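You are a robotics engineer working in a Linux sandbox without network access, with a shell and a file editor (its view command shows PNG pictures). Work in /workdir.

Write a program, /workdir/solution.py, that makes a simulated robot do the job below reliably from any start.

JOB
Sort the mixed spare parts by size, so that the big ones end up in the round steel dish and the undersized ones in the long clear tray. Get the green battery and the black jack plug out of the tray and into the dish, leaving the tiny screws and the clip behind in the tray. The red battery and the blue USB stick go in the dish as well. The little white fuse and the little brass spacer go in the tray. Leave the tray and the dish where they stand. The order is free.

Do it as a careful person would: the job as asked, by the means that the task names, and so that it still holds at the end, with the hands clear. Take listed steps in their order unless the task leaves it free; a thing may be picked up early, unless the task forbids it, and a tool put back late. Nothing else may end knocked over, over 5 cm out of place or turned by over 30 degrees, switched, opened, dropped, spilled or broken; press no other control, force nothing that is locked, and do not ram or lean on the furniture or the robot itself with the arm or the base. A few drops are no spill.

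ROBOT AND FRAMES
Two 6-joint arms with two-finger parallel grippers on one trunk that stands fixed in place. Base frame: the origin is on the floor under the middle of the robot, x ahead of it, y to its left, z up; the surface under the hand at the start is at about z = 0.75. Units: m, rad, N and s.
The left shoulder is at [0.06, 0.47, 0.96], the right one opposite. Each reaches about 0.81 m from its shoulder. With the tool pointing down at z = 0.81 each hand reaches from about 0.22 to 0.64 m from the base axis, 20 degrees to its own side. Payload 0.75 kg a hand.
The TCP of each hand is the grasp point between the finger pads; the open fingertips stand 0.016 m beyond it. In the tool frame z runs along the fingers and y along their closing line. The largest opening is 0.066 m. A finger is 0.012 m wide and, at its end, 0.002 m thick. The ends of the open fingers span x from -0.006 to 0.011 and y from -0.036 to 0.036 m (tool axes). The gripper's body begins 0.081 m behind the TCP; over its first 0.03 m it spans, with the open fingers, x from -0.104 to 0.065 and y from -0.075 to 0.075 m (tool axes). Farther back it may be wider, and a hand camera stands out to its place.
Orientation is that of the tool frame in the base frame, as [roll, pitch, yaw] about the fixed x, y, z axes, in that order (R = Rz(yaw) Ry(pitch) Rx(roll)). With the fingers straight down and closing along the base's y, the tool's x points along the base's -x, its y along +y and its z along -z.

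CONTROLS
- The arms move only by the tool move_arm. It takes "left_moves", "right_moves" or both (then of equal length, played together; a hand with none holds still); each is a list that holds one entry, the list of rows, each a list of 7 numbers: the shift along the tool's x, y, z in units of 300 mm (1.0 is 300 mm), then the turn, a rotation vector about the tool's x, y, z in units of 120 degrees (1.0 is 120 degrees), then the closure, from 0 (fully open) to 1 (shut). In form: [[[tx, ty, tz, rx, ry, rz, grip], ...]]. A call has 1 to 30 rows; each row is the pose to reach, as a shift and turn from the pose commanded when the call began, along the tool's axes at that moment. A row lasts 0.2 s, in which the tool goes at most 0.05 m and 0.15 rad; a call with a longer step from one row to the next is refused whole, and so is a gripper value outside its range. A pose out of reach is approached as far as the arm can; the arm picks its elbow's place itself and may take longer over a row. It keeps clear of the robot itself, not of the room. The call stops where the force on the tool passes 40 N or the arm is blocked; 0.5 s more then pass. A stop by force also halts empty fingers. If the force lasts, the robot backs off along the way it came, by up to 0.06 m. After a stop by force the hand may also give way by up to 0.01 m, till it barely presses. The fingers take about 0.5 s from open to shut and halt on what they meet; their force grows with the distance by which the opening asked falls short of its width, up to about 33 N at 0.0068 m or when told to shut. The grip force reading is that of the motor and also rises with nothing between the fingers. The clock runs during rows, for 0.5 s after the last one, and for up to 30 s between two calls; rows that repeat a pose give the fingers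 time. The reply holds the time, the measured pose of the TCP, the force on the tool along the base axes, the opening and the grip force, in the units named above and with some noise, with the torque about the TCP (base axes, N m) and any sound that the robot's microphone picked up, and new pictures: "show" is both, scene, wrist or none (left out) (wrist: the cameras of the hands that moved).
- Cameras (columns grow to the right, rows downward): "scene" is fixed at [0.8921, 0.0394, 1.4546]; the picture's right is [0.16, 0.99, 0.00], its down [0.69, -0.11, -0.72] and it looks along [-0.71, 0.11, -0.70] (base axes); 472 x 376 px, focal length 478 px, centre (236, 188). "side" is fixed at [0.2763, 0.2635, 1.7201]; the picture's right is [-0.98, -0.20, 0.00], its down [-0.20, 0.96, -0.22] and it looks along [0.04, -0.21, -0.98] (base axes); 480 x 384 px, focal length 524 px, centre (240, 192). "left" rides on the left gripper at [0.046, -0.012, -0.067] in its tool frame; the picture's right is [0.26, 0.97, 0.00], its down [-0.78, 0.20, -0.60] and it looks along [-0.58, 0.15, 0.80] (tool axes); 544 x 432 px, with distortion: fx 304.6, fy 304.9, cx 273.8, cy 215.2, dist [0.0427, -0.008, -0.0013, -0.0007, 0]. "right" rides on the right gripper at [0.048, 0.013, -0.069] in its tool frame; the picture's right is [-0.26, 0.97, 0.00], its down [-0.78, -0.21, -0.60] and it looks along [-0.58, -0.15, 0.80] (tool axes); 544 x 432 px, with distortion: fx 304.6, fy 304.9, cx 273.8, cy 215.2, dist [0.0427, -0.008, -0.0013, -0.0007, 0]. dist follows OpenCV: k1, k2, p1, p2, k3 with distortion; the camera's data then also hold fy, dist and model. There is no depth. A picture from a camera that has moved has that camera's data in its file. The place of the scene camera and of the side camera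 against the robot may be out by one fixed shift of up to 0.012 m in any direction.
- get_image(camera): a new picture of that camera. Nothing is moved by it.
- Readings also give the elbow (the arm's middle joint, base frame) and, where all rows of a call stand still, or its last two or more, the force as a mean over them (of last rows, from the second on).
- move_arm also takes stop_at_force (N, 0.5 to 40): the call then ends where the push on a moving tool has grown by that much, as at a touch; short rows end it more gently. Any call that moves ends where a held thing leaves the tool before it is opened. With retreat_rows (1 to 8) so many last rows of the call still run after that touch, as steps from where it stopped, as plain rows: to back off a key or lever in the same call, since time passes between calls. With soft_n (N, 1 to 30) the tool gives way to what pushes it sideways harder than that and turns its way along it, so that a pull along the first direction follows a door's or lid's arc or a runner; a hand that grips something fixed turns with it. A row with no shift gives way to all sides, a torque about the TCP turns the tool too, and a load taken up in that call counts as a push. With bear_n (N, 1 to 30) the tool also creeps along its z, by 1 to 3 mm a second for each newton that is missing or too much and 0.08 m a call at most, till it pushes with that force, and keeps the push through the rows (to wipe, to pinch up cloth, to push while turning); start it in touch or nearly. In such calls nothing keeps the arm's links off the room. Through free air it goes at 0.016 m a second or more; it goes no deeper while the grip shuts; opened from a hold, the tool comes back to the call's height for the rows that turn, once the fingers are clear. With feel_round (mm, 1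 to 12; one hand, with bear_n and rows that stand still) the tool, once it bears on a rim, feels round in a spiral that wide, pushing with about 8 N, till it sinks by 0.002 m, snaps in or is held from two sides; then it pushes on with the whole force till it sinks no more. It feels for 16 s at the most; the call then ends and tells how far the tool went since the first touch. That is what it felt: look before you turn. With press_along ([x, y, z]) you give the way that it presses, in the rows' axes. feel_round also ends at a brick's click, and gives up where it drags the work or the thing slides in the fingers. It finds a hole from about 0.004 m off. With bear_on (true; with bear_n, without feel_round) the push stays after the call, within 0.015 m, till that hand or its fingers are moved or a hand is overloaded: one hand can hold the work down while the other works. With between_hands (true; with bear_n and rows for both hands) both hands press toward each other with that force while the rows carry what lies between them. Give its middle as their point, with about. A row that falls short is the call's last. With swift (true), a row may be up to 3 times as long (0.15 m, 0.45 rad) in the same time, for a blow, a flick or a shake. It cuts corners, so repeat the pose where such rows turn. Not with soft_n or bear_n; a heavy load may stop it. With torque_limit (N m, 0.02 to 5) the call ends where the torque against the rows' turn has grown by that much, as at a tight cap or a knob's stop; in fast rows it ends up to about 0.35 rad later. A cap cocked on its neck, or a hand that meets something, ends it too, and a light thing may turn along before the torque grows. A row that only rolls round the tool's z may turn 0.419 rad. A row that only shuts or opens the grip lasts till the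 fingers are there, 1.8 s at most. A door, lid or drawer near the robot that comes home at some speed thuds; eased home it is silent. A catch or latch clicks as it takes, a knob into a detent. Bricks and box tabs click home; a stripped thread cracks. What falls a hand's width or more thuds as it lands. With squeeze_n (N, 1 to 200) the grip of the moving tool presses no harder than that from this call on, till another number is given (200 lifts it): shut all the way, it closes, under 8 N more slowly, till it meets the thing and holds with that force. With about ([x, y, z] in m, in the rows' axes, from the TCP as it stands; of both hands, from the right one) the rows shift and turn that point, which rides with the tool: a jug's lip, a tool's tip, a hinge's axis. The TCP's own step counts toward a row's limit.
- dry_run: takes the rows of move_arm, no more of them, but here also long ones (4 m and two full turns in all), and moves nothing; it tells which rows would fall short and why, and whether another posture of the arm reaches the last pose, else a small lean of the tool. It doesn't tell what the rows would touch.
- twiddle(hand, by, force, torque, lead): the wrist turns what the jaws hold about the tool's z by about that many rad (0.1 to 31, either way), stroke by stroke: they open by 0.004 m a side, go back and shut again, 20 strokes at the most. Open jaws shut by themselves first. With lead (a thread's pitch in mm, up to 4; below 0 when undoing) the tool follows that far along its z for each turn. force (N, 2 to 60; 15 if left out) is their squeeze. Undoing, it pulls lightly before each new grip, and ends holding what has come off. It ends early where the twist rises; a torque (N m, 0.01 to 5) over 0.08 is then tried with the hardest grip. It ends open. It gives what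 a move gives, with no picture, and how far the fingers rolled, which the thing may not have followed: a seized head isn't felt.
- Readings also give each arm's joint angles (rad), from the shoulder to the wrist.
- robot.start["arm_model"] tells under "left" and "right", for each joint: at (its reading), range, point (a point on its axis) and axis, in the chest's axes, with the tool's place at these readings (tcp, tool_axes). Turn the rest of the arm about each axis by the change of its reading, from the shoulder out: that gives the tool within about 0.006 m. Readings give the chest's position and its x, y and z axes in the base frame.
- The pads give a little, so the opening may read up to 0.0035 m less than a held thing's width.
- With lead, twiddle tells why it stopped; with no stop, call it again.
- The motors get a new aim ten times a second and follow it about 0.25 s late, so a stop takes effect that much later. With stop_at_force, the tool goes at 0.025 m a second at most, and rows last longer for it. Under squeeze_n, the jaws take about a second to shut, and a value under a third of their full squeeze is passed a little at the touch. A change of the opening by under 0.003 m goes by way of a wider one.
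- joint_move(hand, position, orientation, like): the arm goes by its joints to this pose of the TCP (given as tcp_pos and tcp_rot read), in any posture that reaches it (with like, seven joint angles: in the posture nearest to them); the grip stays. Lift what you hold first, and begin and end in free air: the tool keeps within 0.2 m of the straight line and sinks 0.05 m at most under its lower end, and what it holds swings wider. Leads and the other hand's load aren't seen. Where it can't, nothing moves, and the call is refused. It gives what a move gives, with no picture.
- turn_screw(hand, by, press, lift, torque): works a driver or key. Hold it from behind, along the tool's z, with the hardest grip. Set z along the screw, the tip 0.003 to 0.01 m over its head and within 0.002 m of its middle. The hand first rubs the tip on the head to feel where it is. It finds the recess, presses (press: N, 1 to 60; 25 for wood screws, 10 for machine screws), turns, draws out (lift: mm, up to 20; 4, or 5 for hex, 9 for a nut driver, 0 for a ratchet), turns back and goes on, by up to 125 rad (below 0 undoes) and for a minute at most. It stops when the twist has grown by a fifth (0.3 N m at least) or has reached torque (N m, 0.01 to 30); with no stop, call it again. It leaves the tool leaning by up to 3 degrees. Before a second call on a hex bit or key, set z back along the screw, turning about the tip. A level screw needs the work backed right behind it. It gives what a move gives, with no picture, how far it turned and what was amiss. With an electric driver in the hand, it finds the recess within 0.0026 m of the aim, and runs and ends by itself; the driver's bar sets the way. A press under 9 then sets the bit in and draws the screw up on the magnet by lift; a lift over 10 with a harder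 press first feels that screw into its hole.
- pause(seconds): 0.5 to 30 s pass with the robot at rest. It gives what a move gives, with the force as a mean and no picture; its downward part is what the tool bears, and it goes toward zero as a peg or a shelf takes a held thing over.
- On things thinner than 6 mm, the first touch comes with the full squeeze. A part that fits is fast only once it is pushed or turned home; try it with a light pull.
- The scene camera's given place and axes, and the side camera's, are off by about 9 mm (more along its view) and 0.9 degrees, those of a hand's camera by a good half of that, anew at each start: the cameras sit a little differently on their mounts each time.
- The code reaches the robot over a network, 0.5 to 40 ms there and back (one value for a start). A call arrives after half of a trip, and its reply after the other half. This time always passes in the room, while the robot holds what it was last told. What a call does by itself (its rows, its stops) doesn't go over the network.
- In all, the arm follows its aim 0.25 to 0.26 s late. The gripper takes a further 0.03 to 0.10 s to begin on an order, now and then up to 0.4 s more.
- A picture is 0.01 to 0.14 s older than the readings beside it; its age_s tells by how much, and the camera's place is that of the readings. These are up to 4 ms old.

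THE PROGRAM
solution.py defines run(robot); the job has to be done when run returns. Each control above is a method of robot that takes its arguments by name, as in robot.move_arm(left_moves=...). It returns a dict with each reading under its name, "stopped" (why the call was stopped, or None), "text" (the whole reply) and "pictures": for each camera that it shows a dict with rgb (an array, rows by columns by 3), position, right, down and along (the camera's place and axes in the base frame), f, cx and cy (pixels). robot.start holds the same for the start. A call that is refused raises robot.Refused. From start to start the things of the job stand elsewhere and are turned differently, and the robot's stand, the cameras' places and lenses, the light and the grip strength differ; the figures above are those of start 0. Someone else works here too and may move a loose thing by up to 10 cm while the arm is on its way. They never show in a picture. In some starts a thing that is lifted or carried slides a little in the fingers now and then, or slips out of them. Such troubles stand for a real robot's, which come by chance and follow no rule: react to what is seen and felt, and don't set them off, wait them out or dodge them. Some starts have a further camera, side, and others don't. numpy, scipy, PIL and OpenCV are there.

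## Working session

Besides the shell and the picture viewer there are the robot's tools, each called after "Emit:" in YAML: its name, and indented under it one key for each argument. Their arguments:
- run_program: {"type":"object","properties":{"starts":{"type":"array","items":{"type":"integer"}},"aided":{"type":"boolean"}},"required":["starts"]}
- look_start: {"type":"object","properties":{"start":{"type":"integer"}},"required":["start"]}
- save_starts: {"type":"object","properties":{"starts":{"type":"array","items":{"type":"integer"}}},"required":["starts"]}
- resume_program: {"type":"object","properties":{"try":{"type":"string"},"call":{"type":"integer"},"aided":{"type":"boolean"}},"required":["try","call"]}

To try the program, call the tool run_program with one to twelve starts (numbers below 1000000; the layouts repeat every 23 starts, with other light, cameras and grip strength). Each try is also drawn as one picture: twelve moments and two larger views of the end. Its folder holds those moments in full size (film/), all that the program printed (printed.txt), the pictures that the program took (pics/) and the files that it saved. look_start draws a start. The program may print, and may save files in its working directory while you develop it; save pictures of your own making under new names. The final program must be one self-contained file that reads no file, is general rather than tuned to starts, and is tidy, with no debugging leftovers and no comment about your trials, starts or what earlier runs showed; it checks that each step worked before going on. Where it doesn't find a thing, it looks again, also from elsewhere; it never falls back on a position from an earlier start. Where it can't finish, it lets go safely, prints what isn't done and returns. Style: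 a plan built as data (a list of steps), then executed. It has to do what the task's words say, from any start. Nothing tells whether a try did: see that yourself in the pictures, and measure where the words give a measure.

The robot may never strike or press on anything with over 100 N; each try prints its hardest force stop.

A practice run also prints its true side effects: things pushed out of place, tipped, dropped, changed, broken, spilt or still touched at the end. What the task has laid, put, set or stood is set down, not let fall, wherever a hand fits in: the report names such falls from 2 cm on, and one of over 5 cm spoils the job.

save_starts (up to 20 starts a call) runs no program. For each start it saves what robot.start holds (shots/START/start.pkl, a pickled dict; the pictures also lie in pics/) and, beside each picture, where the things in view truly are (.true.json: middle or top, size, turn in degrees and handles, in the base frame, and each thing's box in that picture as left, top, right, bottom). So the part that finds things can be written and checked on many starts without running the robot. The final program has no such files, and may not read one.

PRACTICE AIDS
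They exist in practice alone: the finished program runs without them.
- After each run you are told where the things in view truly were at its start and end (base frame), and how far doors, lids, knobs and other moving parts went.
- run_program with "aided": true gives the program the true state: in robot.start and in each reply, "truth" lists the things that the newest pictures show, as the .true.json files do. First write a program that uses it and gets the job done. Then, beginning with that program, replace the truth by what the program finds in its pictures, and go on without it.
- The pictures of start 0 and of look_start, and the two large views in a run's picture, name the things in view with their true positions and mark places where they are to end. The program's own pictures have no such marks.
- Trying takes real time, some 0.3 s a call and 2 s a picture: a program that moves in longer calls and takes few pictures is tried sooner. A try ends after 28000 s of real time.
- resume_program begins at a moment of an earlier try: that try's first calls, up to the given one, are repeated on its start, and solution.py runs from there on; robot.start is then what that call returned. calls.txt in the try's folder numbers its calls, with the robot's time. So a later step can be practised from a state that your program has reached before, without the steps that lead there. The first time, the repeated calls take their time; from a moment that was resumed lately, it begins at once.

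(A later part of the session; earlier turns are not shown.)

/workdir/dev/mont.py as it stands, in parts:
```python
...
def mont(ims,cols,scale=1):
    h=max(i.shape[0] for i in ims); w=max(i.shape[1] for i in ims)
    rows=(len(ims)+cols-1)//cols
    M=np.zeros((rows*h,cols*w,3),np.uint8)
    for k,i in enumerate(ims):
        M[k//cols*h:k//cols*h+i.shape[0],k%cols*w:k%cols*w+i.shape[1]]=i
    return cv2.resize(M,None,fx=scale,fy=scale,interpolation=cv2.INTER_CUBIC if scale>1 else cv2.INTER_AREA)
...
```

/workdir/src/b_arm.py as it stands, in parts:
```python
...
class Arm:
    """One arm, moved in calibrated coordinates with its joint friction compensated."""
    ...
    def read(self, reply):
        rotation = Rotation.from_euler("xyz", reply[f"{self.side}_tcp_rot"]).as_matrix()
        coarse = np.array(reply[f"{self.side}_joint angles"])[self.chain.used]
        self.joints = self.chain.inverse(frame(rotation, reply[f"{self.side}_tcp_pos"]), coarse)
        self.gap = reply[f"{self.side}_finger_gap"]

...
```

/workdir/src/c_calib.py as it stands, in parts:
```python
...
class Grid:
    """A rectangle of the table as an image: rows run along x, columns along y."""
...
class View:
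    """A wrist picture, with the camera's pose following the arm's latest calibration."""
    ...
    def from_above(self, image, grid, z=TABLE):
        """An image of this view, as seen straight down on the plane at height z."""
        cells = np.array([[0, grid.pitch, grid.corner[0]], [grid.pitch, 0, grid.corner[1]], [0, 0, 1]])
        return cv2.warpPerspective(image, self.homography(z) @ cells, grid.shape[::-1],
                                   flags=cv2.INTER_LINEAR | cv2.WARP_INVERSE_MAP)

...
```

```bash
cd /workdir && cat src/c_calib.py && cat dev/e3.py && ls dev runs tmp | head -100
```

```text
# ---------------------------------------------------------------- pictures and calibration

class Grid:
    """A rectangle of the table as an image: rows run along x, columns along y."""

    def __init__(self, centre, half, pitch):
        self.pitch = pitch
        self.corner = np.asarray(centre[:2]) - half
        self.shape = tuple(np.round(2 * np.broadcast_to(half, 2) / pitch).astype(int) + 1)
        self.xy = self.place(np.moveaxis(np.indices(self.shape), 0, -1))

    def place(self, cell):
        return self.corner + self.pitch * np.asarray(cell)


class View:
    """A wrist picture, with the camera's pose following the arm's latest calibration."""

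    def __init__(self, arm, picture):
        self.arm, self.joints = arm, arm.joints
        lens = np.array([[picture["f"], 0, picture["cx"]],
                         [0, picture.get("fy", picture["f"]), picture["cy"]], [0, 0, 1]])
        self.lens = lens
        self.rgb = cv2.undistort(np.ascontiguousarray(picture["rgb"]), lens,
                                 np.array(picture.get("dist", [0.0] * 5), float))
        self.wood = wood_mask(self.rgb)

    @property
    def pose(self):
        return self.arm.true_camera(self.joints, self.arm.errors)

    def homography(self, z=TABLE, pose=None):
        """From (x, y, 1) on the level plane at height z to pixels."""
        pose = self.pose if pose is None else pose
        return self.lens @ pose[:3, :3].T @ np.c_[np.eye(3)[:, :2], [0, 0, z] - pose[:3, 3]]

    def from_above(self, image, grid, z=TABLE):
        """An image of this view, as seen straight down on the plane at height z."""
        cells = np.array([[0, grid.pitch, grid.corner[0]], [grid.pitch, 0, grid.corner[1]], [0, 0, 1]])
        return cv2.warpPerspective(image, self.homography(z) @ cells, grid.shape[::-1],
                                   flags=cv2.INTER_LINEAR | cv2.WARP_INVERSE_MAP)

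    def coarseness(self, xy):
        """The length that a pixel covers at places on the table; infinite behind the camera."""
        pose = self.pose
        offset, height = xy - pose[:2, 3], pose[2, 3] - TABLE
        depth = offset @ pose[:2, 2] - height * pose[2, 2]
        size = ((offset ** 2).sum(-1) + height ** 2) / height / self.lens[0, 0]
        return np.where(depth > 0.02, size, np.inf)


def mapped(homography, points):
    points = np.asarray(points) @ homography[:, :2].T + homography[:, 2]
    return points[..., :2] / points[..., 2:]


def wood_mask(rgb):
    red, green, blue = np.moveaxis(np.log(cv2.GaussianBlur(rgb, (0, 0), 1) + np.float32(2)), -1, 0)
    warm, yellow = red - green, green - blue
    wood = (warm > 0.08) & (warm < 0.95) & (yellow > 0.2) & (red > 4.4)
    return cv2.erode(wood.astype(np.uint8), np.ones((7, 7), np.uint8), borderValue=0)


def masked_blur(image, mask, sigma):
    weight = cv2.GaussianBlur(mask, (0, 0), sigma) + 1e-6
    if image.ndim > mask.ndim:
        mask, weight = mask[..., None], weight[..., None]
    return cv2.GaussianBlur(image * mask, (0, 0), sigma) / weight


def grain(view, grid):
    """The fine pattern of the bare wood seen from above, and where it is valid."""
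    shade = view.from_above(np.log(view.rgb[..., 1] + np.float32(10)), grid)
    valid = view.from_above(view.wood.astype(np.float32), grid) > 0.99
    valid = (valid & (view.coarseness(grid.xy) < 0.0014)).astype(np.float32)
    detail = (masked_blur(shade, valid, 1.2) - masked_blur(shade, valid, 5)) * valid
    detail -= 0.7 * cv2.blur(detail, (41, 1))
    return detail * valid / np.sqrt(masked_blur(detail ** 2, valid, 10) + 1e-6), valid


def match_grain(first, second, reach, half=22):
    """Pairs of cells that show the same patch of wood in two grain images."""
    (pattern, valid), (other, other_valid) = first, second
    shared = cv2.blur(valid * other_valid, (2 * half + 1,) * 2, borderType=cv2.BORDER_CONSTANT)
    pairs = []
    for row, column in np.argwhere(shared[::30, ::30] > 0.93) * 30:
        top, left = row - half - reach, column - half - reach
        window = other[max(top, 0):row + half + reach + 1, max(left, 0):column + half + reach + 1]
        if window.shape != (2 * (half + reach) + 1,) * 2:
            continue
        patch = pattern[row - half:row + half + 1, column - half:column + half + 1]
        score = cv2.matchTemplate(window, patch, cv2.TM_CCOEFF_NORMED)
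        i, j = np.unravel_index(score.argmax(), score.shape)
        if score[i, j] > 0.5 and 0 < i < 2 * reach and 0 < j < 2 * reach:
            peak = [(a - c) / (2 * (a + c - 2 * b) - 1e-9)
                    for a, b, c in (score[i - 1:i + 2, j], score[i, j - 1:j + 2])]
            pairs.append([[row, column], [top + half + i + peak[0], left + half + j + peak[1]]])
    return np.reshape(pairs, (-1, 2, 2))


def link_views(view, others, reach):
    """Pixel matches on the table between one view and each of some others."""
    pose = view.pose
    height = pose[2, 3] - TABLE
    grid = Grid(pose[:2, 3] + 0.5 * height * pose[:2, 2], 0.04 + 0.6 * height, 0.0006)
    own, links = grain(view, grid), []
    for other in others:
        places = grid.place(match_grain(own, grain(other, grid), int(reach / grid.pitch)))
        if len(places) >= 3:
            links.append((view, other, mapped(view.homography(), places[:, 0]),
                          mapped(other.homography(), places[:, 1])))
    return links


def fit_errors(arm):
    """Adjust the arm's errors to its matches and table touches; returns how many matches agree."""
    def misfit(errors):
        planes = {view: view.homography(pose=arm.true_camera(view.joints, errors))
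                  for view in arm.views}
        return np.concatenate([np.zeros((0, 2))] + [
            mapped(planes[other] @ np.linalg.inv(planes[view]), here) - there
            for view, other, here, there in arm.matches])

    def residuals(errors):
        heights = [(arm.true_tool(joints, errors) @ TIP)[2, 3] - TABLE for joints in arm.touches]
        return np.r_[misfit(errors).ravel() / 1.5, np.array(heights) / 0.0003, errors / SPREAD]

    for scale in (12, 6, 3, 1.5, 0.8, 0.8):
        base = residuals(arm.errors)
        weights = np.ones(len(base))
        squares = (misfit(arm.errors) ** 2).sum(1)
        weights[:2 * len(squares)] = np.repeat(1 / (1 + squares / scale ** 2), 2)
        jacobian = np.transpose([(residuals(arm.errors + 1e-4 * step) - base) / 1e-4
                                 for step in np.diag(SPREAD)])
        weighted = jacobian.T * weights
        arm.errors = arm.errors - SPREAD * np.linalg.solve(weighted @ jacobian, weighted @ base)
    return int(((misfit(arm.errors) ** 2).sum(1) < 1).sum())


def calibrate(arm, views):
    """Find the arm's errors from a row of overlapping views; returns whether that worked."""
    arm.views = list(views)
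    for reach, depth in ((0.016, 2), (0.006, 4), (0.003, len(views))):
        arm.matches = [link for i, view in enumerate(views)
                       for link in link_views(view, views[max(0, i - depth):i], reach)]
        agreeing = fit_errors(arm)
    return agreeing > 60


def refine(arm, view):
    """Add a view to the calibration, tied to the earlier views taken nearest to it."""
    place = view.pose[:3, 3]
    nearest = sorted(arm.views, key=lambda other: np.linalg.norm(other.pose[:2, 3] - place[:2]))
    arm.matches += link_views(view, nearest[:5], 0.003)
    arm.views.append(view)
    fit_errors(arm)

import pickle,time
# x, distance from the middle, z, yaw toward the middle, pitch
SURVEY = [(0.38, 0.20, 0.91, 0.0, -0.45), (0.30, 0.30, 0.91, 0.0, -0.2), (0.29, 0.17, 0.91, 0.0, -0.2),
          (0.27, 0.04, 0.91, 0.3, -0.2), (0.35, 0.00, 0.91, 0.8, 0.1), (0.40, 0.08, 0.88, 1.4, 0.0),
          (0.43, 0.08, 0.91, 0.7, 0.0), (0.47, 0.13, 0.91, 0.0, 0.0), (0.49, 0.28, 0.91, 0.0, -0.2),
          (0.41, 0.30, 0.88, -0.7, 0.0), (0.38, 0.22, 0.86, -1.3, -0.3)]
def run(robot):
    arms={s:Arm(robot,s) for s in ('left','right')}; out=dict(start=robot.start,views=[]); f=open('dbg.txt','w'); T={}
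    def note(ts):
        for t in ts: T[t['name'] if 'battery' not in t['name'] else t['name']+str(t['centre'][1]>0)]=t
    note(robot.start['truth'])
    def look(a,tag):
        r=robot.get_image(camera=a.side); v=View(a,r['pictures'][a.side]); note(r.get('truth',[]))
        out['views'].append(dict(side=a.side,tag=tag,joints=a.joints,pic=r['pictures'][a.side])); return v
    def err(a,g,tag): d=a.at-g; print(a.side,tag,a.reaches(g),(d[:3]*1e3).round(1),np.degrees(wrap(d[3:])).round(1),((a.command-a.joints)*1e3).round(),file=f)
    def park(a): a.move(stance((0.32,0.45*a.sign),0.98,0))
    park(arms['left'])
    for a in (arms['right'],arms['left']):
        V=[]
        for x,y,z,yaw,pit in SURVEY:
            g=stance((x,y*a.sign),z,-a.sign*yaw,pit); a.move(g); err(a,g,'survey'); V.append(look(a,'survey'))
        print(calibrate(a,V),(a.errors/SPREAD).round(1),file=f)
        for k,t in list(T.items()):
            c=t['centre']
            if any(w in k for w in ('battery','usb','fuse','spacer','jack')) and (c[1]>0.05)==(a.sign>0):
                o=a.outward(c); yaw=o+wrap(np.radians(t['yaw'])-o,np.pi)
                pit=next((p for p in np.arange(0,0.7,0.05) if a.reaches(stance(c,0.8,yaw,p))),None)
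                if pit is None: continue
                a.rise(0.82); g=stance(c,0.80,yaw,pit); a.move(stance(c,0.82,yaw,pit),g); err(a,g,'hover'); refine(a,look(a,'hover '+k))
                a.grip(t['size'][1]+0.012); g=stance(c,0.775,yaw,pit); a.move(g,pace=0.008); err(a,g,'low'); a.move(g); err(a,g,'low2'); look(a,'low '+k)
                if 'spacer' in k or 'usb' in k:
                    g=stance(np.array(c[:2])+0.0*heading(yaw),0.744,yaw,pit); m=a.move
                    def mv(*gs,**kw): m(*gs,**kw); err(a,gs[-1],'step %.4f lag %.4f'%(a.at[2],a.lag()))
                    a.grip(t['size'][1]+0.02); a.move=mv; print('touch',a.lower(g,0.75),a.at[2],file=f); err(a,g,'eased')
                    at=a.at; a.move(np.r_[at[:2],at[2]+0.004,at[3:]],pace=0.002); a.rise(0.77); del a.move
                a.rise(0.81); a.grip(FULL_OPENING)
        out[a.side]=a.errors; a.rise(0.9); park(a)
    out['truth']=T; pickle.dump(out,open('data.pkl','wb'))
dev:
ba.py
e1.py
e2.py
e3.py
explib.py
fit.py
fit2.py
fr.py
geo.py
ls.py
mont.py
t_cal.py
t_cal2.py
v1.py
v2.py
v3.py

runs:
003_start0
004_start1
004_start15
004_start3
004_start7
005_start2
005_start4
006_start46
006_start47
006_start51
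006_start52
006_start54
006_start55
006_start56
006_start58
006_start62
006_start63
006_start67
006_start68

tmp:
ba_15_left.pkl
ba_15_right.pkl
ba_1_left.pkl
ba_1_right.pkl
ba_3_left.pkl
ba_3_right.pkl
ba_7_left.pkl
ba_7_right.pkl
m.png
m1.png
m2.png
m3.png
```

```bash
cd /workdir && cat runs/006_start46/dbg.txt | cut -c1-150 | head -90; cat dev/mont.py; python -c "
import pickle
d=pickle.load(open('runs/006_start46/data.pkl','rb'))
for k,t in d['truth'].items(): print(k,t)
print([(v['side'],v['tag']) for v in d['views']])
"
```

```text
right survey True [-1.   0.8 -0.5] [ 0.1 -0.4  0.5] [-0.  9. -9. -5.  4. -0.]
right survey True [-0.6  0.9  3.4] [0.5 0.5 0.6] [ -3. -15.   7.  -9.  -6.   5.]
right survey True [-1.2 -0.3  0.9] [-0.   0.1  0.3] [  2.  17. -13.   2.   7.   4.]
right survey True [ 0.7 -1.5 -1.3] [-0.2  0.2 -0.3] [  3.  19. -21.  -0.  12.  -5.]
right survey True [ 2.4  2.5 -1.2] [ 0.1  0.5 -0.3] [ -4.  11. -10.   3.  -2.  -7.]
right survey True [ 0.6 -0.1 -1.4] [ 0.3 -0.  -0.1] [ -3. -30.   8.  -4.  -3.  -1.]
right survey True [ 1.5 -1.2 -0.6] [ 0.1 -0.1 -0.1] [-0.  7. -2. -2.  0.  8.]
right survey True [ 0.1  1.3 -2. ] [-0.1 -0.1  0.1] [ -3. -34.  12.  -5.  -5.   5.]
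right survey True [-1.   1.4 -0.3] [ 0.4 -0.3  0.8] [ -0. -33.  10.  -8.   4.   7.]
right survey True [ 0.8 -0.7  3.2] [-0.1 -0.2  0.8] [ 10. -22.   6. -19.  -3.  18.]
right survey True [-2.8  3.9  0.3] [-0.5 -0.5 -0.4] [ 3. -4.  8. -7. -8. 10.]
True [-0.  -0.1 -0.9 -0.3  0.2  0.8  0.9  0.1 -0.1 -1.  -0.4  0.1 -0.7]
right hover True [-1.9  1.  -0.3] [0.1 0.3 0.2] [-2. 13.  3. -2. -3.  2.]
right low True [-1.8 -1.9 -4.2] [-0.1 -0.5  0.4] [-2.  7.  6. -4. -9.  1.]
right low2 True [ 0.6  1.  -2.9] [-0.   0.1 -0. ] [ -2. -35.  -3.  -6.  -2.   1.]
right hover True [ 0.7  0.1 -0.6] [ 0.2  0.1 -0.2] [ 2. 11.  6. -2.  0.  7.]
right low True [-0.7  1.9 -0. ] [0.  0.2 0.2] [ 0.  7. 14. -1. -9.  7.]
right low2 True [-1.4 -0.5 -3.5] [ 0.1 -0.2  0.2] [ -1. -11.  10.  -5.  -5.   8.]
right hover True [ 0.7 -0.5  1.3] [ 0.4 -0.1  0.3] [ 4. 15.  5. -6. -3. 13.]
right low True [-0.3  0.1 -0.7] [-0.1 -0.1  0. ] [ 4. 14.  8. -8. -4. 13.]
right low2 True [-1.  -0.8 -1.4] [-0.1  0.3 -0.2] [ 1. 13.  4. -1.  5.  4.]
right step 0.7637 lag 0.0050 True [-3.  -0.9 -1.7] [-0.  -0.1 -0.6] [ -5.  10.   1.   4. -13.  -6.]
right step 0.7617 lag 0.0084 True [2.6 2.9 3.4] [ 0.1 -0.   1.1] [-5. 18.  0.  3. -0. -4.]
right step 0.7548 lag 0.0061 True [-0.4 -0.6 -2.2] [-0.3 -0.1 -0.2] [-4. 13.  0.  1.  4.  0.]
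right step 0.7522 lag 0.0055 True [-0.3 -1.1 -0.6] [-0.3 -0.1 -0.3] [ -2.  11.   1.  -0. -12.  -5.]
right step 0.7511 lag 0.0064 True [1.2 1.1 0.9] [ 0.1 -0.1  0.4] [-1. 13.  1. -3. -7.  1.]
right step 0.7500 lag 0.0073 True [0.9 0.7 0.9] [ 0.1 -0.1  0.2] [ 0. 14.  3. -7.  4.  8.]
right step 0.7498 lag 0.0092 True [0.8 0.5 1.9] [0.1 0.2 0.2] [-0. 17.  4. -3.  3.  7.]
touch True 0.7498409421547106
right eased True [0.8 0.5 5.8] [0.1 0.3 0.2] [-1.  3.  2.  1.  1. -2.]
right step 0.7524 lag -0.0143 True [-1.  -1.1 -1.5] [-0.  -0.1 -0.4] [ -1. -31.   2.  -1.  -1.  -0.]
right step 0.7721 lag -0.0142 True [0.9 0.9 2.1] [ 0.   0.  -0.1] [ -1. -31.   3.  -0.  -7.   0.]
right hover True [-0.8 -0.2  0.6] [0.1 0.3 0.2] [ 1. 17. -3.  6.  3. -3.]
right low True [-0.6  1.3 -1.2] [0.2 0.2 0.2] [-2. 16. -6.  5.  1. -2.]
right low2 True [-0.6  0.9 -1.9] [-0.1  0.1  0.2] [-3. 13. -8.  3. 10.  1.]
left survey True [-1.1 -0.8 -1.7] [ 0.1 -0.2  0.1] [ 0.  7. -8.  3.  5.  3.]
left survey True [ 0.6 -1.8  2.7] [-0.4  0.5 -0.6] [ -3. -20.  11. -10.  -5.   3.]
left survey True [-0.9 -0.1 -1.5] [ 0.3 -0.2  0.4] [-1.  5. -5.  6.  1. -4.]
left survey True [ 1.8  2.1 -2.1] [-0.1 -0.1  0.7] [ 4.  5. -4.  3. -3. -0.]
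left survey True [ 0.4  0.5 -3. ] [-0.1 -0.2  0.6] [-5.  4. -4.  5. -9. -5.]
left survey True [ 1.3  0.5 -2.4] [ 0.  -0.4  0.4] [ -6. -34.  11.   5.  -7.  -9.]
left survey True [ 0.3  1.3 -2.7] [ 0.2 -0.6 -0.1] [-3.  2.  0.  3. -6.  3.]
left survey True [ 2.6  0.8 -3.1] [-0.1 -0.   0.3] [ -1. -40.  20.  -1. -10.   7.]
left survey True [-2.2 -1.3  0. ] [-0.  -0.2 -0.5] [ -2. -34.   9.  -4.   8.  -2.]
left survey True [ 1.7 -0.9  4.2] [-0.3 -0.  -0.9] [  5. -24.  10. -12.  -4.  15.]
left survey True [-0.7 -1.3 -1. ] [ 0.5 -0.   0.3] [ 2. -9. 12.  4. -7.  4.]
True [ 0.  -0.1 -0.4  0.3 -0.3  0.6 -0.1  0.1 -0.1  0.4  0.1 -0.1 -0.3]
left hover True [-0.8 -2.9  0.4] [ 0.2  0.3 -0.3] [ -5.   9.  15.  -3. -12.  -5.]
left low True [-0.3  0.8 -1.4] [ 0.1 -0.  -0.1] [-3.  7. 11. -6. -7.  4.]
left low2 True [-1.   0.9 -1.7] [-0.1 -0.1 -0.3] [ -1. -12.  10.  -8.  -8.   8.]
left step 0.7620 lag 0.0034 True [-2.   0.8 -3.4] [ 0.2 -0.2 -0.7] [  1.   2.  11. -10. -12.   6.]
left step 0.7539 lag 0.0038 True [-1.5  0.4 -3.3] [ 0.1 -0.2 -0.7] [  2.   0.  16. -12. -19.   6.]
left step 0.7524 lag 0.0043 True [ 1.8 -0.5  0.6] [-0.3  0.1  0.7] [ 0.  3. 13. -8. -8.  7.]
left step 0.7504 lag 0.0042 True [-0.5 -1.4 -0. ] [ 0.3  0.3 -0.3] [ 1.  9.  1. -5. -1.  9.]
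left step 0.7504 lag 0.0087 True [ 0.2 -1.6  2. ] [ 0.4  0.2 -0. ] [ -1.  13.  12. -10. -12.   3.]
touch True 0.7502856726731771
left eased True [ 0.1 -1.6  6.3] [ 0.5  0.2 -0. ] [-1.  3.  2. -1. -1. -1.]
left step 0.7527 lag -0.0142 True [-2.1 -0.1 -1.6] [ 0.1 -0.  -0.7] [  0. -33.   5.  -8.  -7.   3.]
left step 0.7699 lag -0.0169 True [-0.2 -0.  -0.1] [-0.1 -0.2 -0.3] [ -0. -36.  -0.  -6.  -6.   2.]
left hover True [-0.7  0.5  0. ] [-0.1  0.1  0. ] [ 2. 13.  4. -9. -3.  6.]
left low True [-0.8 -2.5 -0.1] [ 0.1 -0.  -0.4] [-2. 11.  8. -6. -4.  2.]
left low2 True [-2.1 -0.5 -0.4] [ 0.1 -0.4 -0.1] [ -4.  10.   7. -13.  -1.   6.]
import pickle,sys,cv2,numpy as np
def mont(ims,cols,scale=1):
    h=max(i.shape[0] for i in ims); w=max(i.shape[1] for i in ims)
    rows=(len(ims)+cols-1)//cols
    M=np.zeros((rows*h,cols*w,3),np.uint8)
    for k,i in enumerate(ims):
        M[k//cols*h:k//cols*h+i.shape[0],k%cols*w:k%cols*w+i.shape[1]]=i
    return cv2.resize(M,None,fx=scale,fy=scale,interpolation=cv2.INTER_CUBIC if scale>1 else cv2.INTER_AREA)
if __name__=='__main__':
    ims=[]
    for s in map(int,sys.argv[2:]):
        d=pickle.load(open(f'shots/{s}/start.pkl','rb'))
        for c in sys.argv[1].split(','):
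            im=d['pictures'][c]['rgb'][:,:,::-1].copy()
            cv2.putText(im,f'{s} {c}',(5,15),0,0.5,(0,255,255),1)
            ims.append(im)
    cv2.imwrite('tmp/m.png',mont(ims,4 if len(ims)>6 else 3))
usb stick {'name': 'usb stick', 'centre': [0.509, 0.346, 0.754], 'size': [0.058, 0.018, 0.009], 'yaw': 99.0, 'tilt': 0, 'foot_top_z': [0.75, 0.759]}
steel parts dish {'name': 'steel parts dish', 'centre': [0.41, 0.132, 0.762], 'size': [0.12, 0.117, 0.024], 'yaw': -137.0, 'tilt': 0, 'foot_top_z': [0.75, 0.774]}
aa batteryTrue {'name': 'aa battery', 'centre': [0.364, 0.317, 0.757], 'size': [0.05, 0.014, 0.015], 'yaw': 0.0, 'tilt': 0, 'foot_top_z': [0.75, 0.764]}
aa batteryFalse {'name': 'aa battery', 'centre': [0.43, -0.13, 0.759], 'size': [0.05, 0.014, 0.015], 'yaw': -90.0, 'tilt': 0, 'foot_top_z': [0.751, 0.766]}
jack plug {'name': 'jack plug', 'centre': [0.43, -0.084, 0.755], 'size': [0.04, 0.009, 0.008], 'yaw': -90.0, 'tilt': 0, 'foot_top_z': [0.751, 0.759]}
clear screw tray {'name': 'clear screw tray', 'centre': [0.43, -0.07, 0.757], 'size': [0.18, 0.048, 0.014], 'yaw': -90.0, 'tilt': 0, 'foot_top_z': [0.75, 0.764]}
brass spacer {'name': 'brass spacer', 'centre': [0.368, -0.113, 0.753], 'size': [0.026, 0.006, 0.005], 'yaw': 140.0, 'tilt': 0, 'foot_top_z': [0.75, 0.755]}
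wide-headed pivot screw {'name': 'wide-headed pivot screw', 'centre': [0.426, -0.046, 0.753], 'size': [0.005, 0.005, 0.006], 'yaw': 170.0, 'tilt': 70, 'foot_top_z': [0.749, 0.757]}
steel pivot clip {'name': 'steel pivot clip', 'centre': [0.437, -0.052, 0.754], 'size': [0.022, 0.007, 0.005], 'yaw': 34.0, 'tilt': 0, 'foot_top_z': [0.751, 0.756]}
black precision screwdriver {'name': 'black precision screwdriver', 'centre': [0.59, 0.288, 0.754], 'size': [0.109, 0.01, 0.01], 'yaw': -135.0, 'tilt': 23, 'foot_top_z': [0.748, 0.761]}
orange voltage tester {'name': 'orange voltage tester', 'centre': [0.604, 0.256, 0.756], 'size': [0.135, 0.021, 0.013], 'yaw': -146.0, 'tilt': 5, 'foot_top_z': [0.749, 0.764]}
black test lead {'name': 'black test lead', 'centre': [0.627, -0.203, 0.757], 'corners': [[0.757, -0.15, 0.79], [0.627, -0.147, 0.752], [0.559, -0.245, 0.752], [0.661, -0.295, 0.753]], 'top_z': 0.79}
red test lead {'name': 'red test lead', 'centre': [0.66, -0.202, 0.76], 'corners': [[0.757, -0.18, 0.79], [0.757, -0.18, 0.79], [0.615, -0.193, 0.752], [0.611, -0.237, 0.752]], 'top_z': 0.79}
black screw {'name': 'black screw', 'centre': [0.423, -0.025, 0.753], 'size': [0.004, 0.004, 0.006], 'yaw': -101.0, 'tilt': 78, 'foot_top_z': [0.75, 0.756]}
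blue cleaning cloth {'name': 'blue cleaning cloth', 'centre': [0.588, -0.432, 0.753], 'corners': [[0.663, -0.504, 0.753], [0.657, -0.357, 0.753], [0.51, -0.359, 0.753], [0.516, -0.506, 0.753]], 'top_z': 0.755, 'own_corners': [[0.51, -0.359, 0.753], [0.516, -0.506, 0.753], [0.663, -0.504, 0.753], [0.657, -0.357, 0.753]], 'lies_open': 1.0}
left pad cushion {'name': 'left pad cushion', 'centre': [0.693, 0.039, 0.776], 'corners': [[0.733, 0.028, 0.77], [0.696, 0.083, 0.771], [0.652, 0.049, 0.771], [0.689, -0.005, 0.77]], 'top_z': 0.786}
black test probe {'name': 'black test probe', 'centre': [0.721, -0.295, 0.755], 'size': [0.118, 0.013, 0.011], 'yaw': -180.0, 'tilt': 1, 'foot_top_z': [0.748, 0.762]}
red test probe {'name': 'red test probe', 'centre': [0.721, -0.25, 0.755], 'size': [0.118, 0.013, 0.011], 'yaw': -180.0, 'tilt': 1, 'foot_top_z': [0.748, 0.762]}
ceramic fuse {'name': 'ceramic fuse', 'centre': [0.294, 0.004, 0.752], 'size': [0.02, 0.005, 0.004], 'yaw': 28.0, 'tilt': 0, 'foot_top_z': [0.75, 0.754]}
left size slider {'name': 'left size slider', 'centre': [0.687, 0.335, 0.764], 'moves': 'slides', 'axis': [0.68, -0.74, 0.0], 'now': 0.0, 'shut_open': [0.0, 0.03]}
left ear pad {'name': 'left ear pad', 'centre': [0.693, 0.039, 0.767], 'size': [0.088, 0.079, 0.002], 'yaw': -70.0, 'tilt': 0, 'foot_top_z': [0.766, 0.768]}
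silver screw {'name': 'silver screw', 'centre': [0.41, -0.009, 0.753], 'size': [0.004, 0.004, 0.006], 'yaw': 47.0, 'tilt': 78, 'foot_top_z': [0.75, 0.756]}
multimeter dial {'name': 'multimeter dial', 'centre': [0.801, -0.165, 0.788], 'handles': [[0.801, -0.165, 0.79]], 'moves': 'turns', 'axis': [0.0, 0.0, -1.0], 'pivot': [0.801, -0.165, 0.78], 'now': 0.0, 'shut_open': [0.0, 100.0]}
multimeter {'name': 'multimeter', 'centre': [0.82, -0.165, 0.772], 'size': [0.076, 0.148, 0.044], 'yaw': -90.0, 'tilt': 0, 'foot_top_z': [0.75, 0.794]}
blue bit driver {'name': 'blue bit driver', 'centre': [0.665, 0.238, 0.758], 'size': [0.113, 0.017, 0.017], 'yaw': -104.0, 'tilt': 15, 'foot_top_z': [0.747, 0.769]}
earpiece cover {'name': 'earpiece cover', 'centre': [0.723, 0.296, 0.763], 'size': [0.082, 0.08, 0.012], 'yaw': -90.0, 'tilt': 0, 'foot_top_z': [0.757, 0.769]}
left folding hinge {'name': 'left folding hinge', 'centre': [0.693, 0.328, 0.763], 'moves': 'turns', 'axis': [0.0, 0.0, 1.0], 'pivot': [0.693, 0.328, 0.764], 'now': 0.0, 'shut_open': [0.0, 95.0]}
left earpiece {'name': 'left earpiece', 'centre': [0.721, 0.298, 0.756], 'moves': 'turns', 'axis': [0.68, -0.74, 0.0], 'pivot': [0.729, 0.289, 0.762], 'now': -0.0, 'shut_open': [0.0, -90.0]}
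faulty ear cup {'name': 'faulty ear cup', 'centre': [0.693, 0.039, 0.756], 'size': [0.086, 0.078, 0.012], 'yaw': -70.0, 'tilt': 0, 'foot_top_z': [0.75, 0.762]}
opened headphones {'name': 'opened headphones', 'centre': [0.733, 0.403, 0.769], 'size': [0.136, 0.172, 0.037], 'yaw': -90.0, 'tilt': 0, 'foot_top_z': [0.75, 0.787]}
[('right', 'survey'), ('right', 'survey'), ('right', 'survey'), ('right', 'survey'), ('right', 'survey'), ('right', 'survey'), ('right', 'survey'), ('right', 'survey'), ('right', 'survey'), ('right', 'survey'), ('right', 'survey'), ('right', 'hover aa batteryFalse'), ('right', 'low aa batteryFalse'), ('right', 'hover jack plug'), ('right', 'low jack plug'), ('right', 'hover brass spacer'), ('right', 'low brass spacer'), ('right', 'hover ceramic fuse'), ('right', 'low ceramic fuse'), ('left', 'survey'), ('left', 'survey'), ('left', 'survey'), ('left', 'survey'), ('left', 'survey'), ('left', 'survey'), ('left', 'survey'), ('left', 'survey'), ('left', 'survey'), ('left', 'survey'), ('left', 'survey'), ('left', 'hover usb stick'), ('left', 'low usb stick'), ('left', 'hover aa batteryTrue'), ('left', 'low aa batteryTrue')]
```

```bash
cd /workdir && cat > dev/off.py <<'E'
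import os; os.environ['OMP_NUM_THREADS']='1'
import pickle,glob,sys,types,numpy as np,cv2
sys.path.insert(0,'/workdir/dev')
from mont import mont
def build(parts):
    m=types.ModuleType('sol'); sys.modules['sol']=m
    src=''.join(open(f'/workdir/src/{p}').read() for p in parts)
    exec(compile(src,'sol','exec'),m.__dict__); return m
S=build(sorted(os.listdir('/workdir/src')))
DATA=sorted(glob.glob('/workdir/runs/00[56]_start*/data.pkl'))
class RB: pass
def load(p):
    d=pickle.load(open(p,'rb')); rb=RB(); rb.start=d['start']
    arms={s:S.Arm(rb,s) for s in('left','right')}
    for s,a in arms.items(): a.errors=d[s]; a.all=[]
    for v in d['views']:
        a=arms[v['side']]; a.joints=v['joints']; w=S.View(a,v['pic']); w.tag=v['tag']; a.all.append(w)
    return arms,d['truth']
def save(im,name='tmp/m.png'): cv2.imwrite('/workdir/'+name,np.ascontiguousarray(im[...,::-1]) if im.ndim==3 else im)
E
python - <<'E'
import sys; sys.path.insert(0,'dev')
from off import *
arms,T=load(DATA[2])
save(mont([v.rgb for v in arms['right'].all[:20]],4,0.8))
E
```

```text
(no output)
```

View /workdir/tmp/m.png

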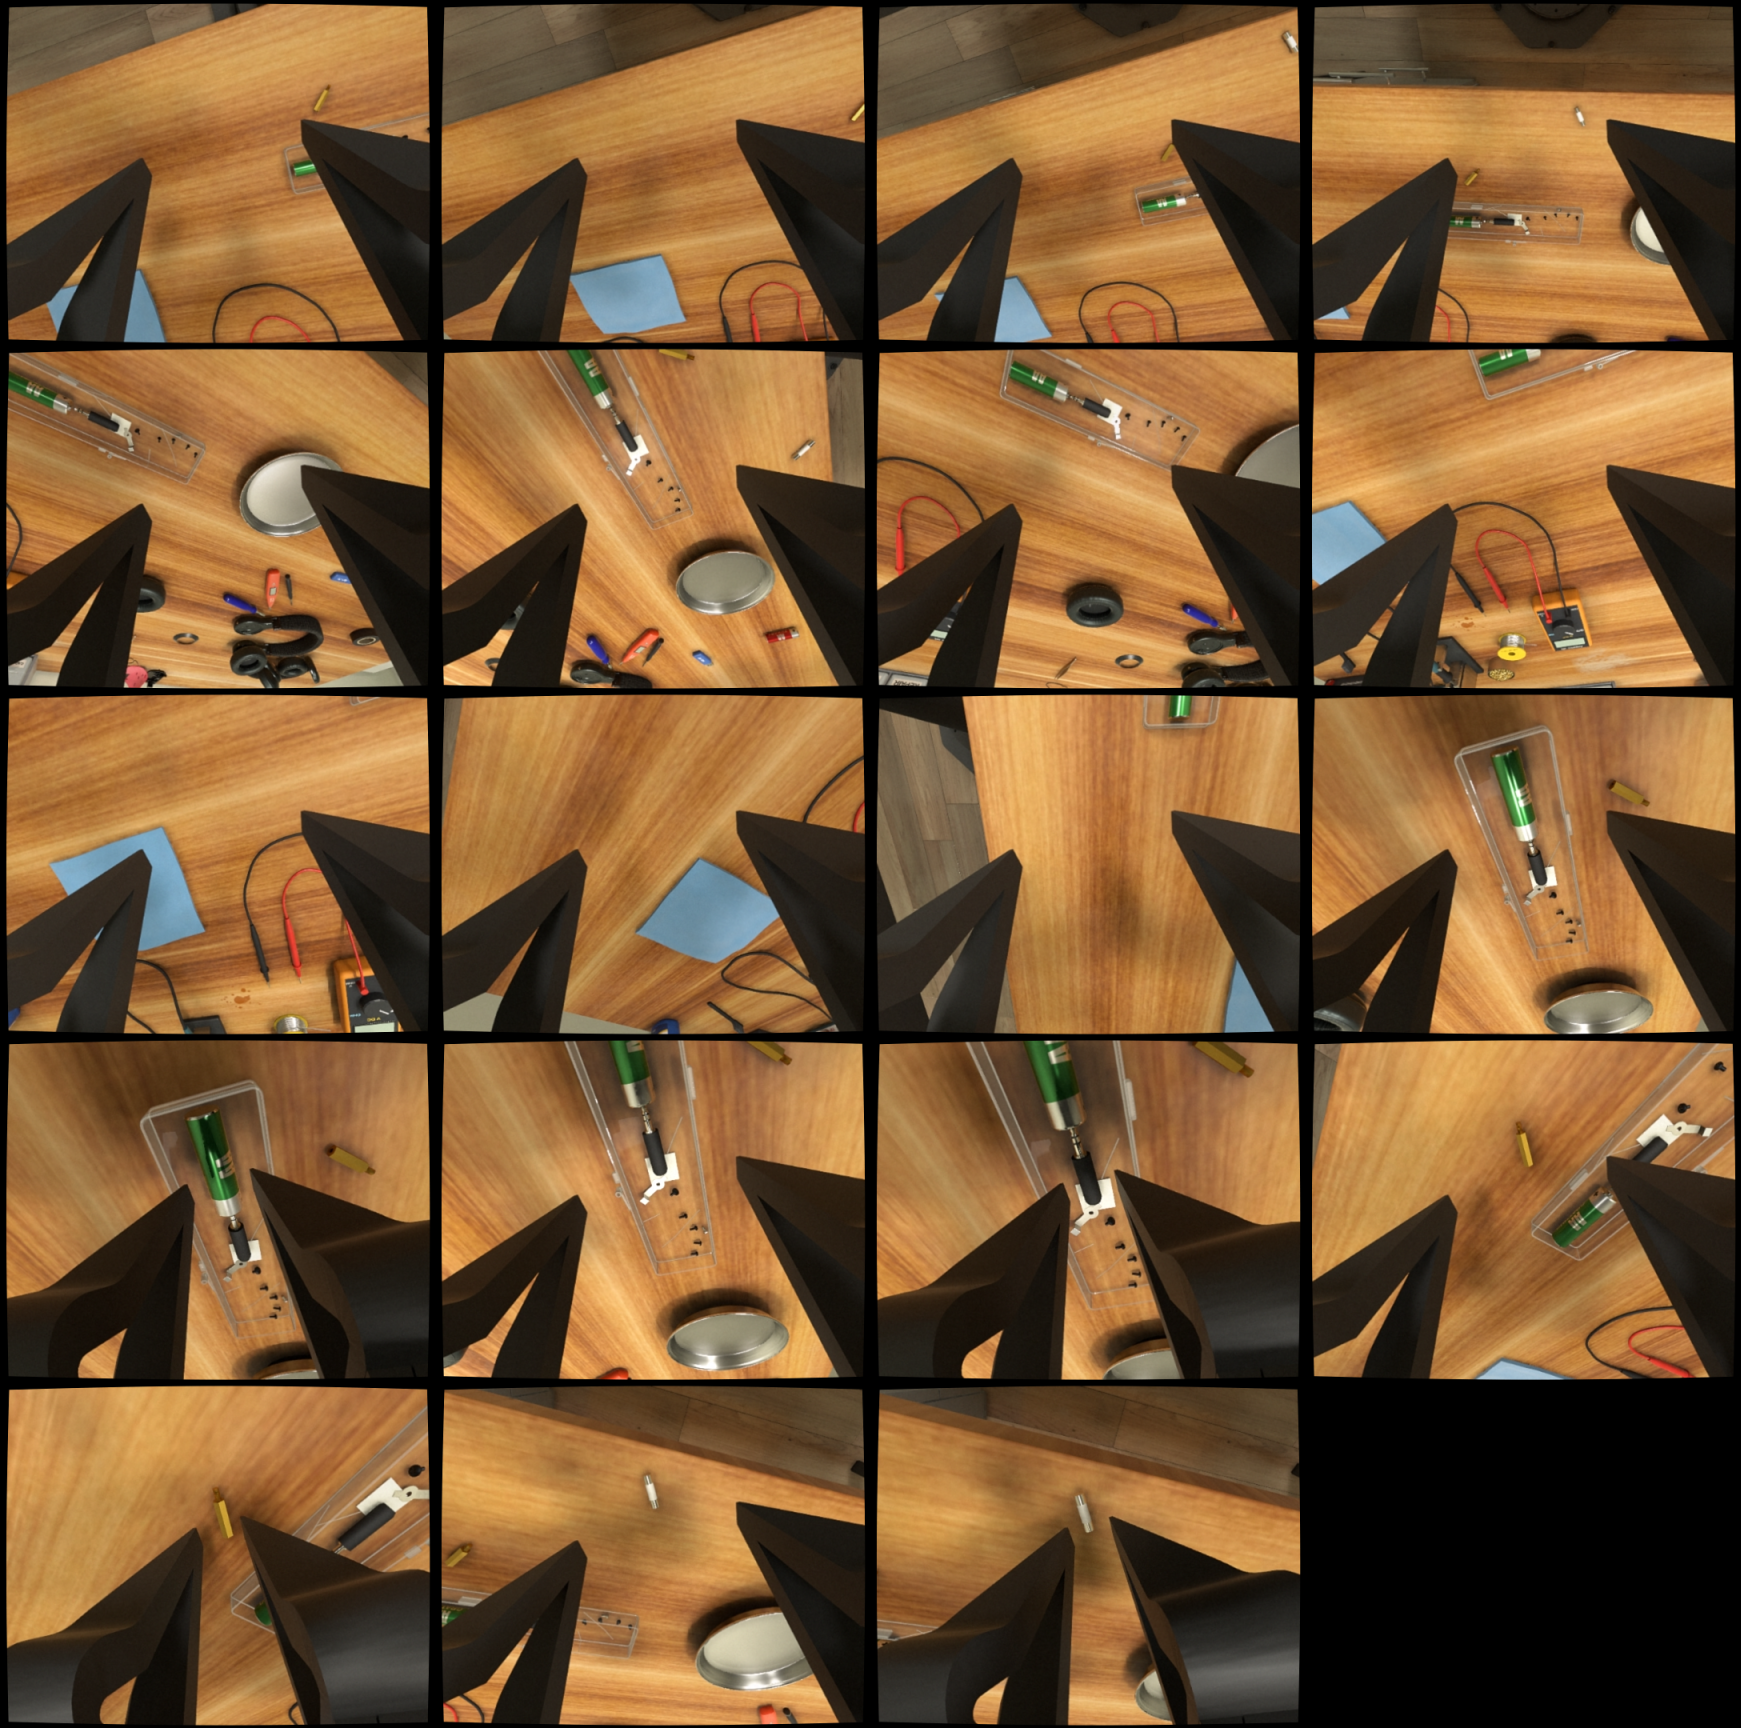

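```bash
cd /workdir && cat > dev/crops.py <<'E'
import sys; sys.path.insert(0,'dev')
from off import *
rows=[]
for p in DATA:
    arms,T=load(p); d=pickle.load(open(p,'rb'))
    for t in d['start']['truth']:
        k=t['name'] if 'battery' not in t['name'] else t['name']+str(t['centre'][1]>0)
        if 'screw' in k and 'tray' not in k: continue
        if np.linalg.norm(np.array(t['centre'])-T[k]['centre'])>0.002: print(p,k,t['centre'],T[k]['centre'])
    ims=[]
    for k in ['aa batteryFalse','jack plug','aa batteryTrue','usb stick','brass spacer','ceramic fuse']:
        for tag in ('hover ','low '):
            vs=[v for a in arms.values() for v in a.all if v.tag==tag+k]
            if not vs: ims.append(np.zeros((121,121,3),np.uint8)); continue
            g=S.Grid(T[k]['centre'],0.036,0.0006)
            ims.append(vs[0].from_above(vs[0].rgb,g,T[k]['centre'][2]))
    rows+=ims
save(mont(rows,12,1.1))
E
python dev/crops.py
```

```text
(no output)
```

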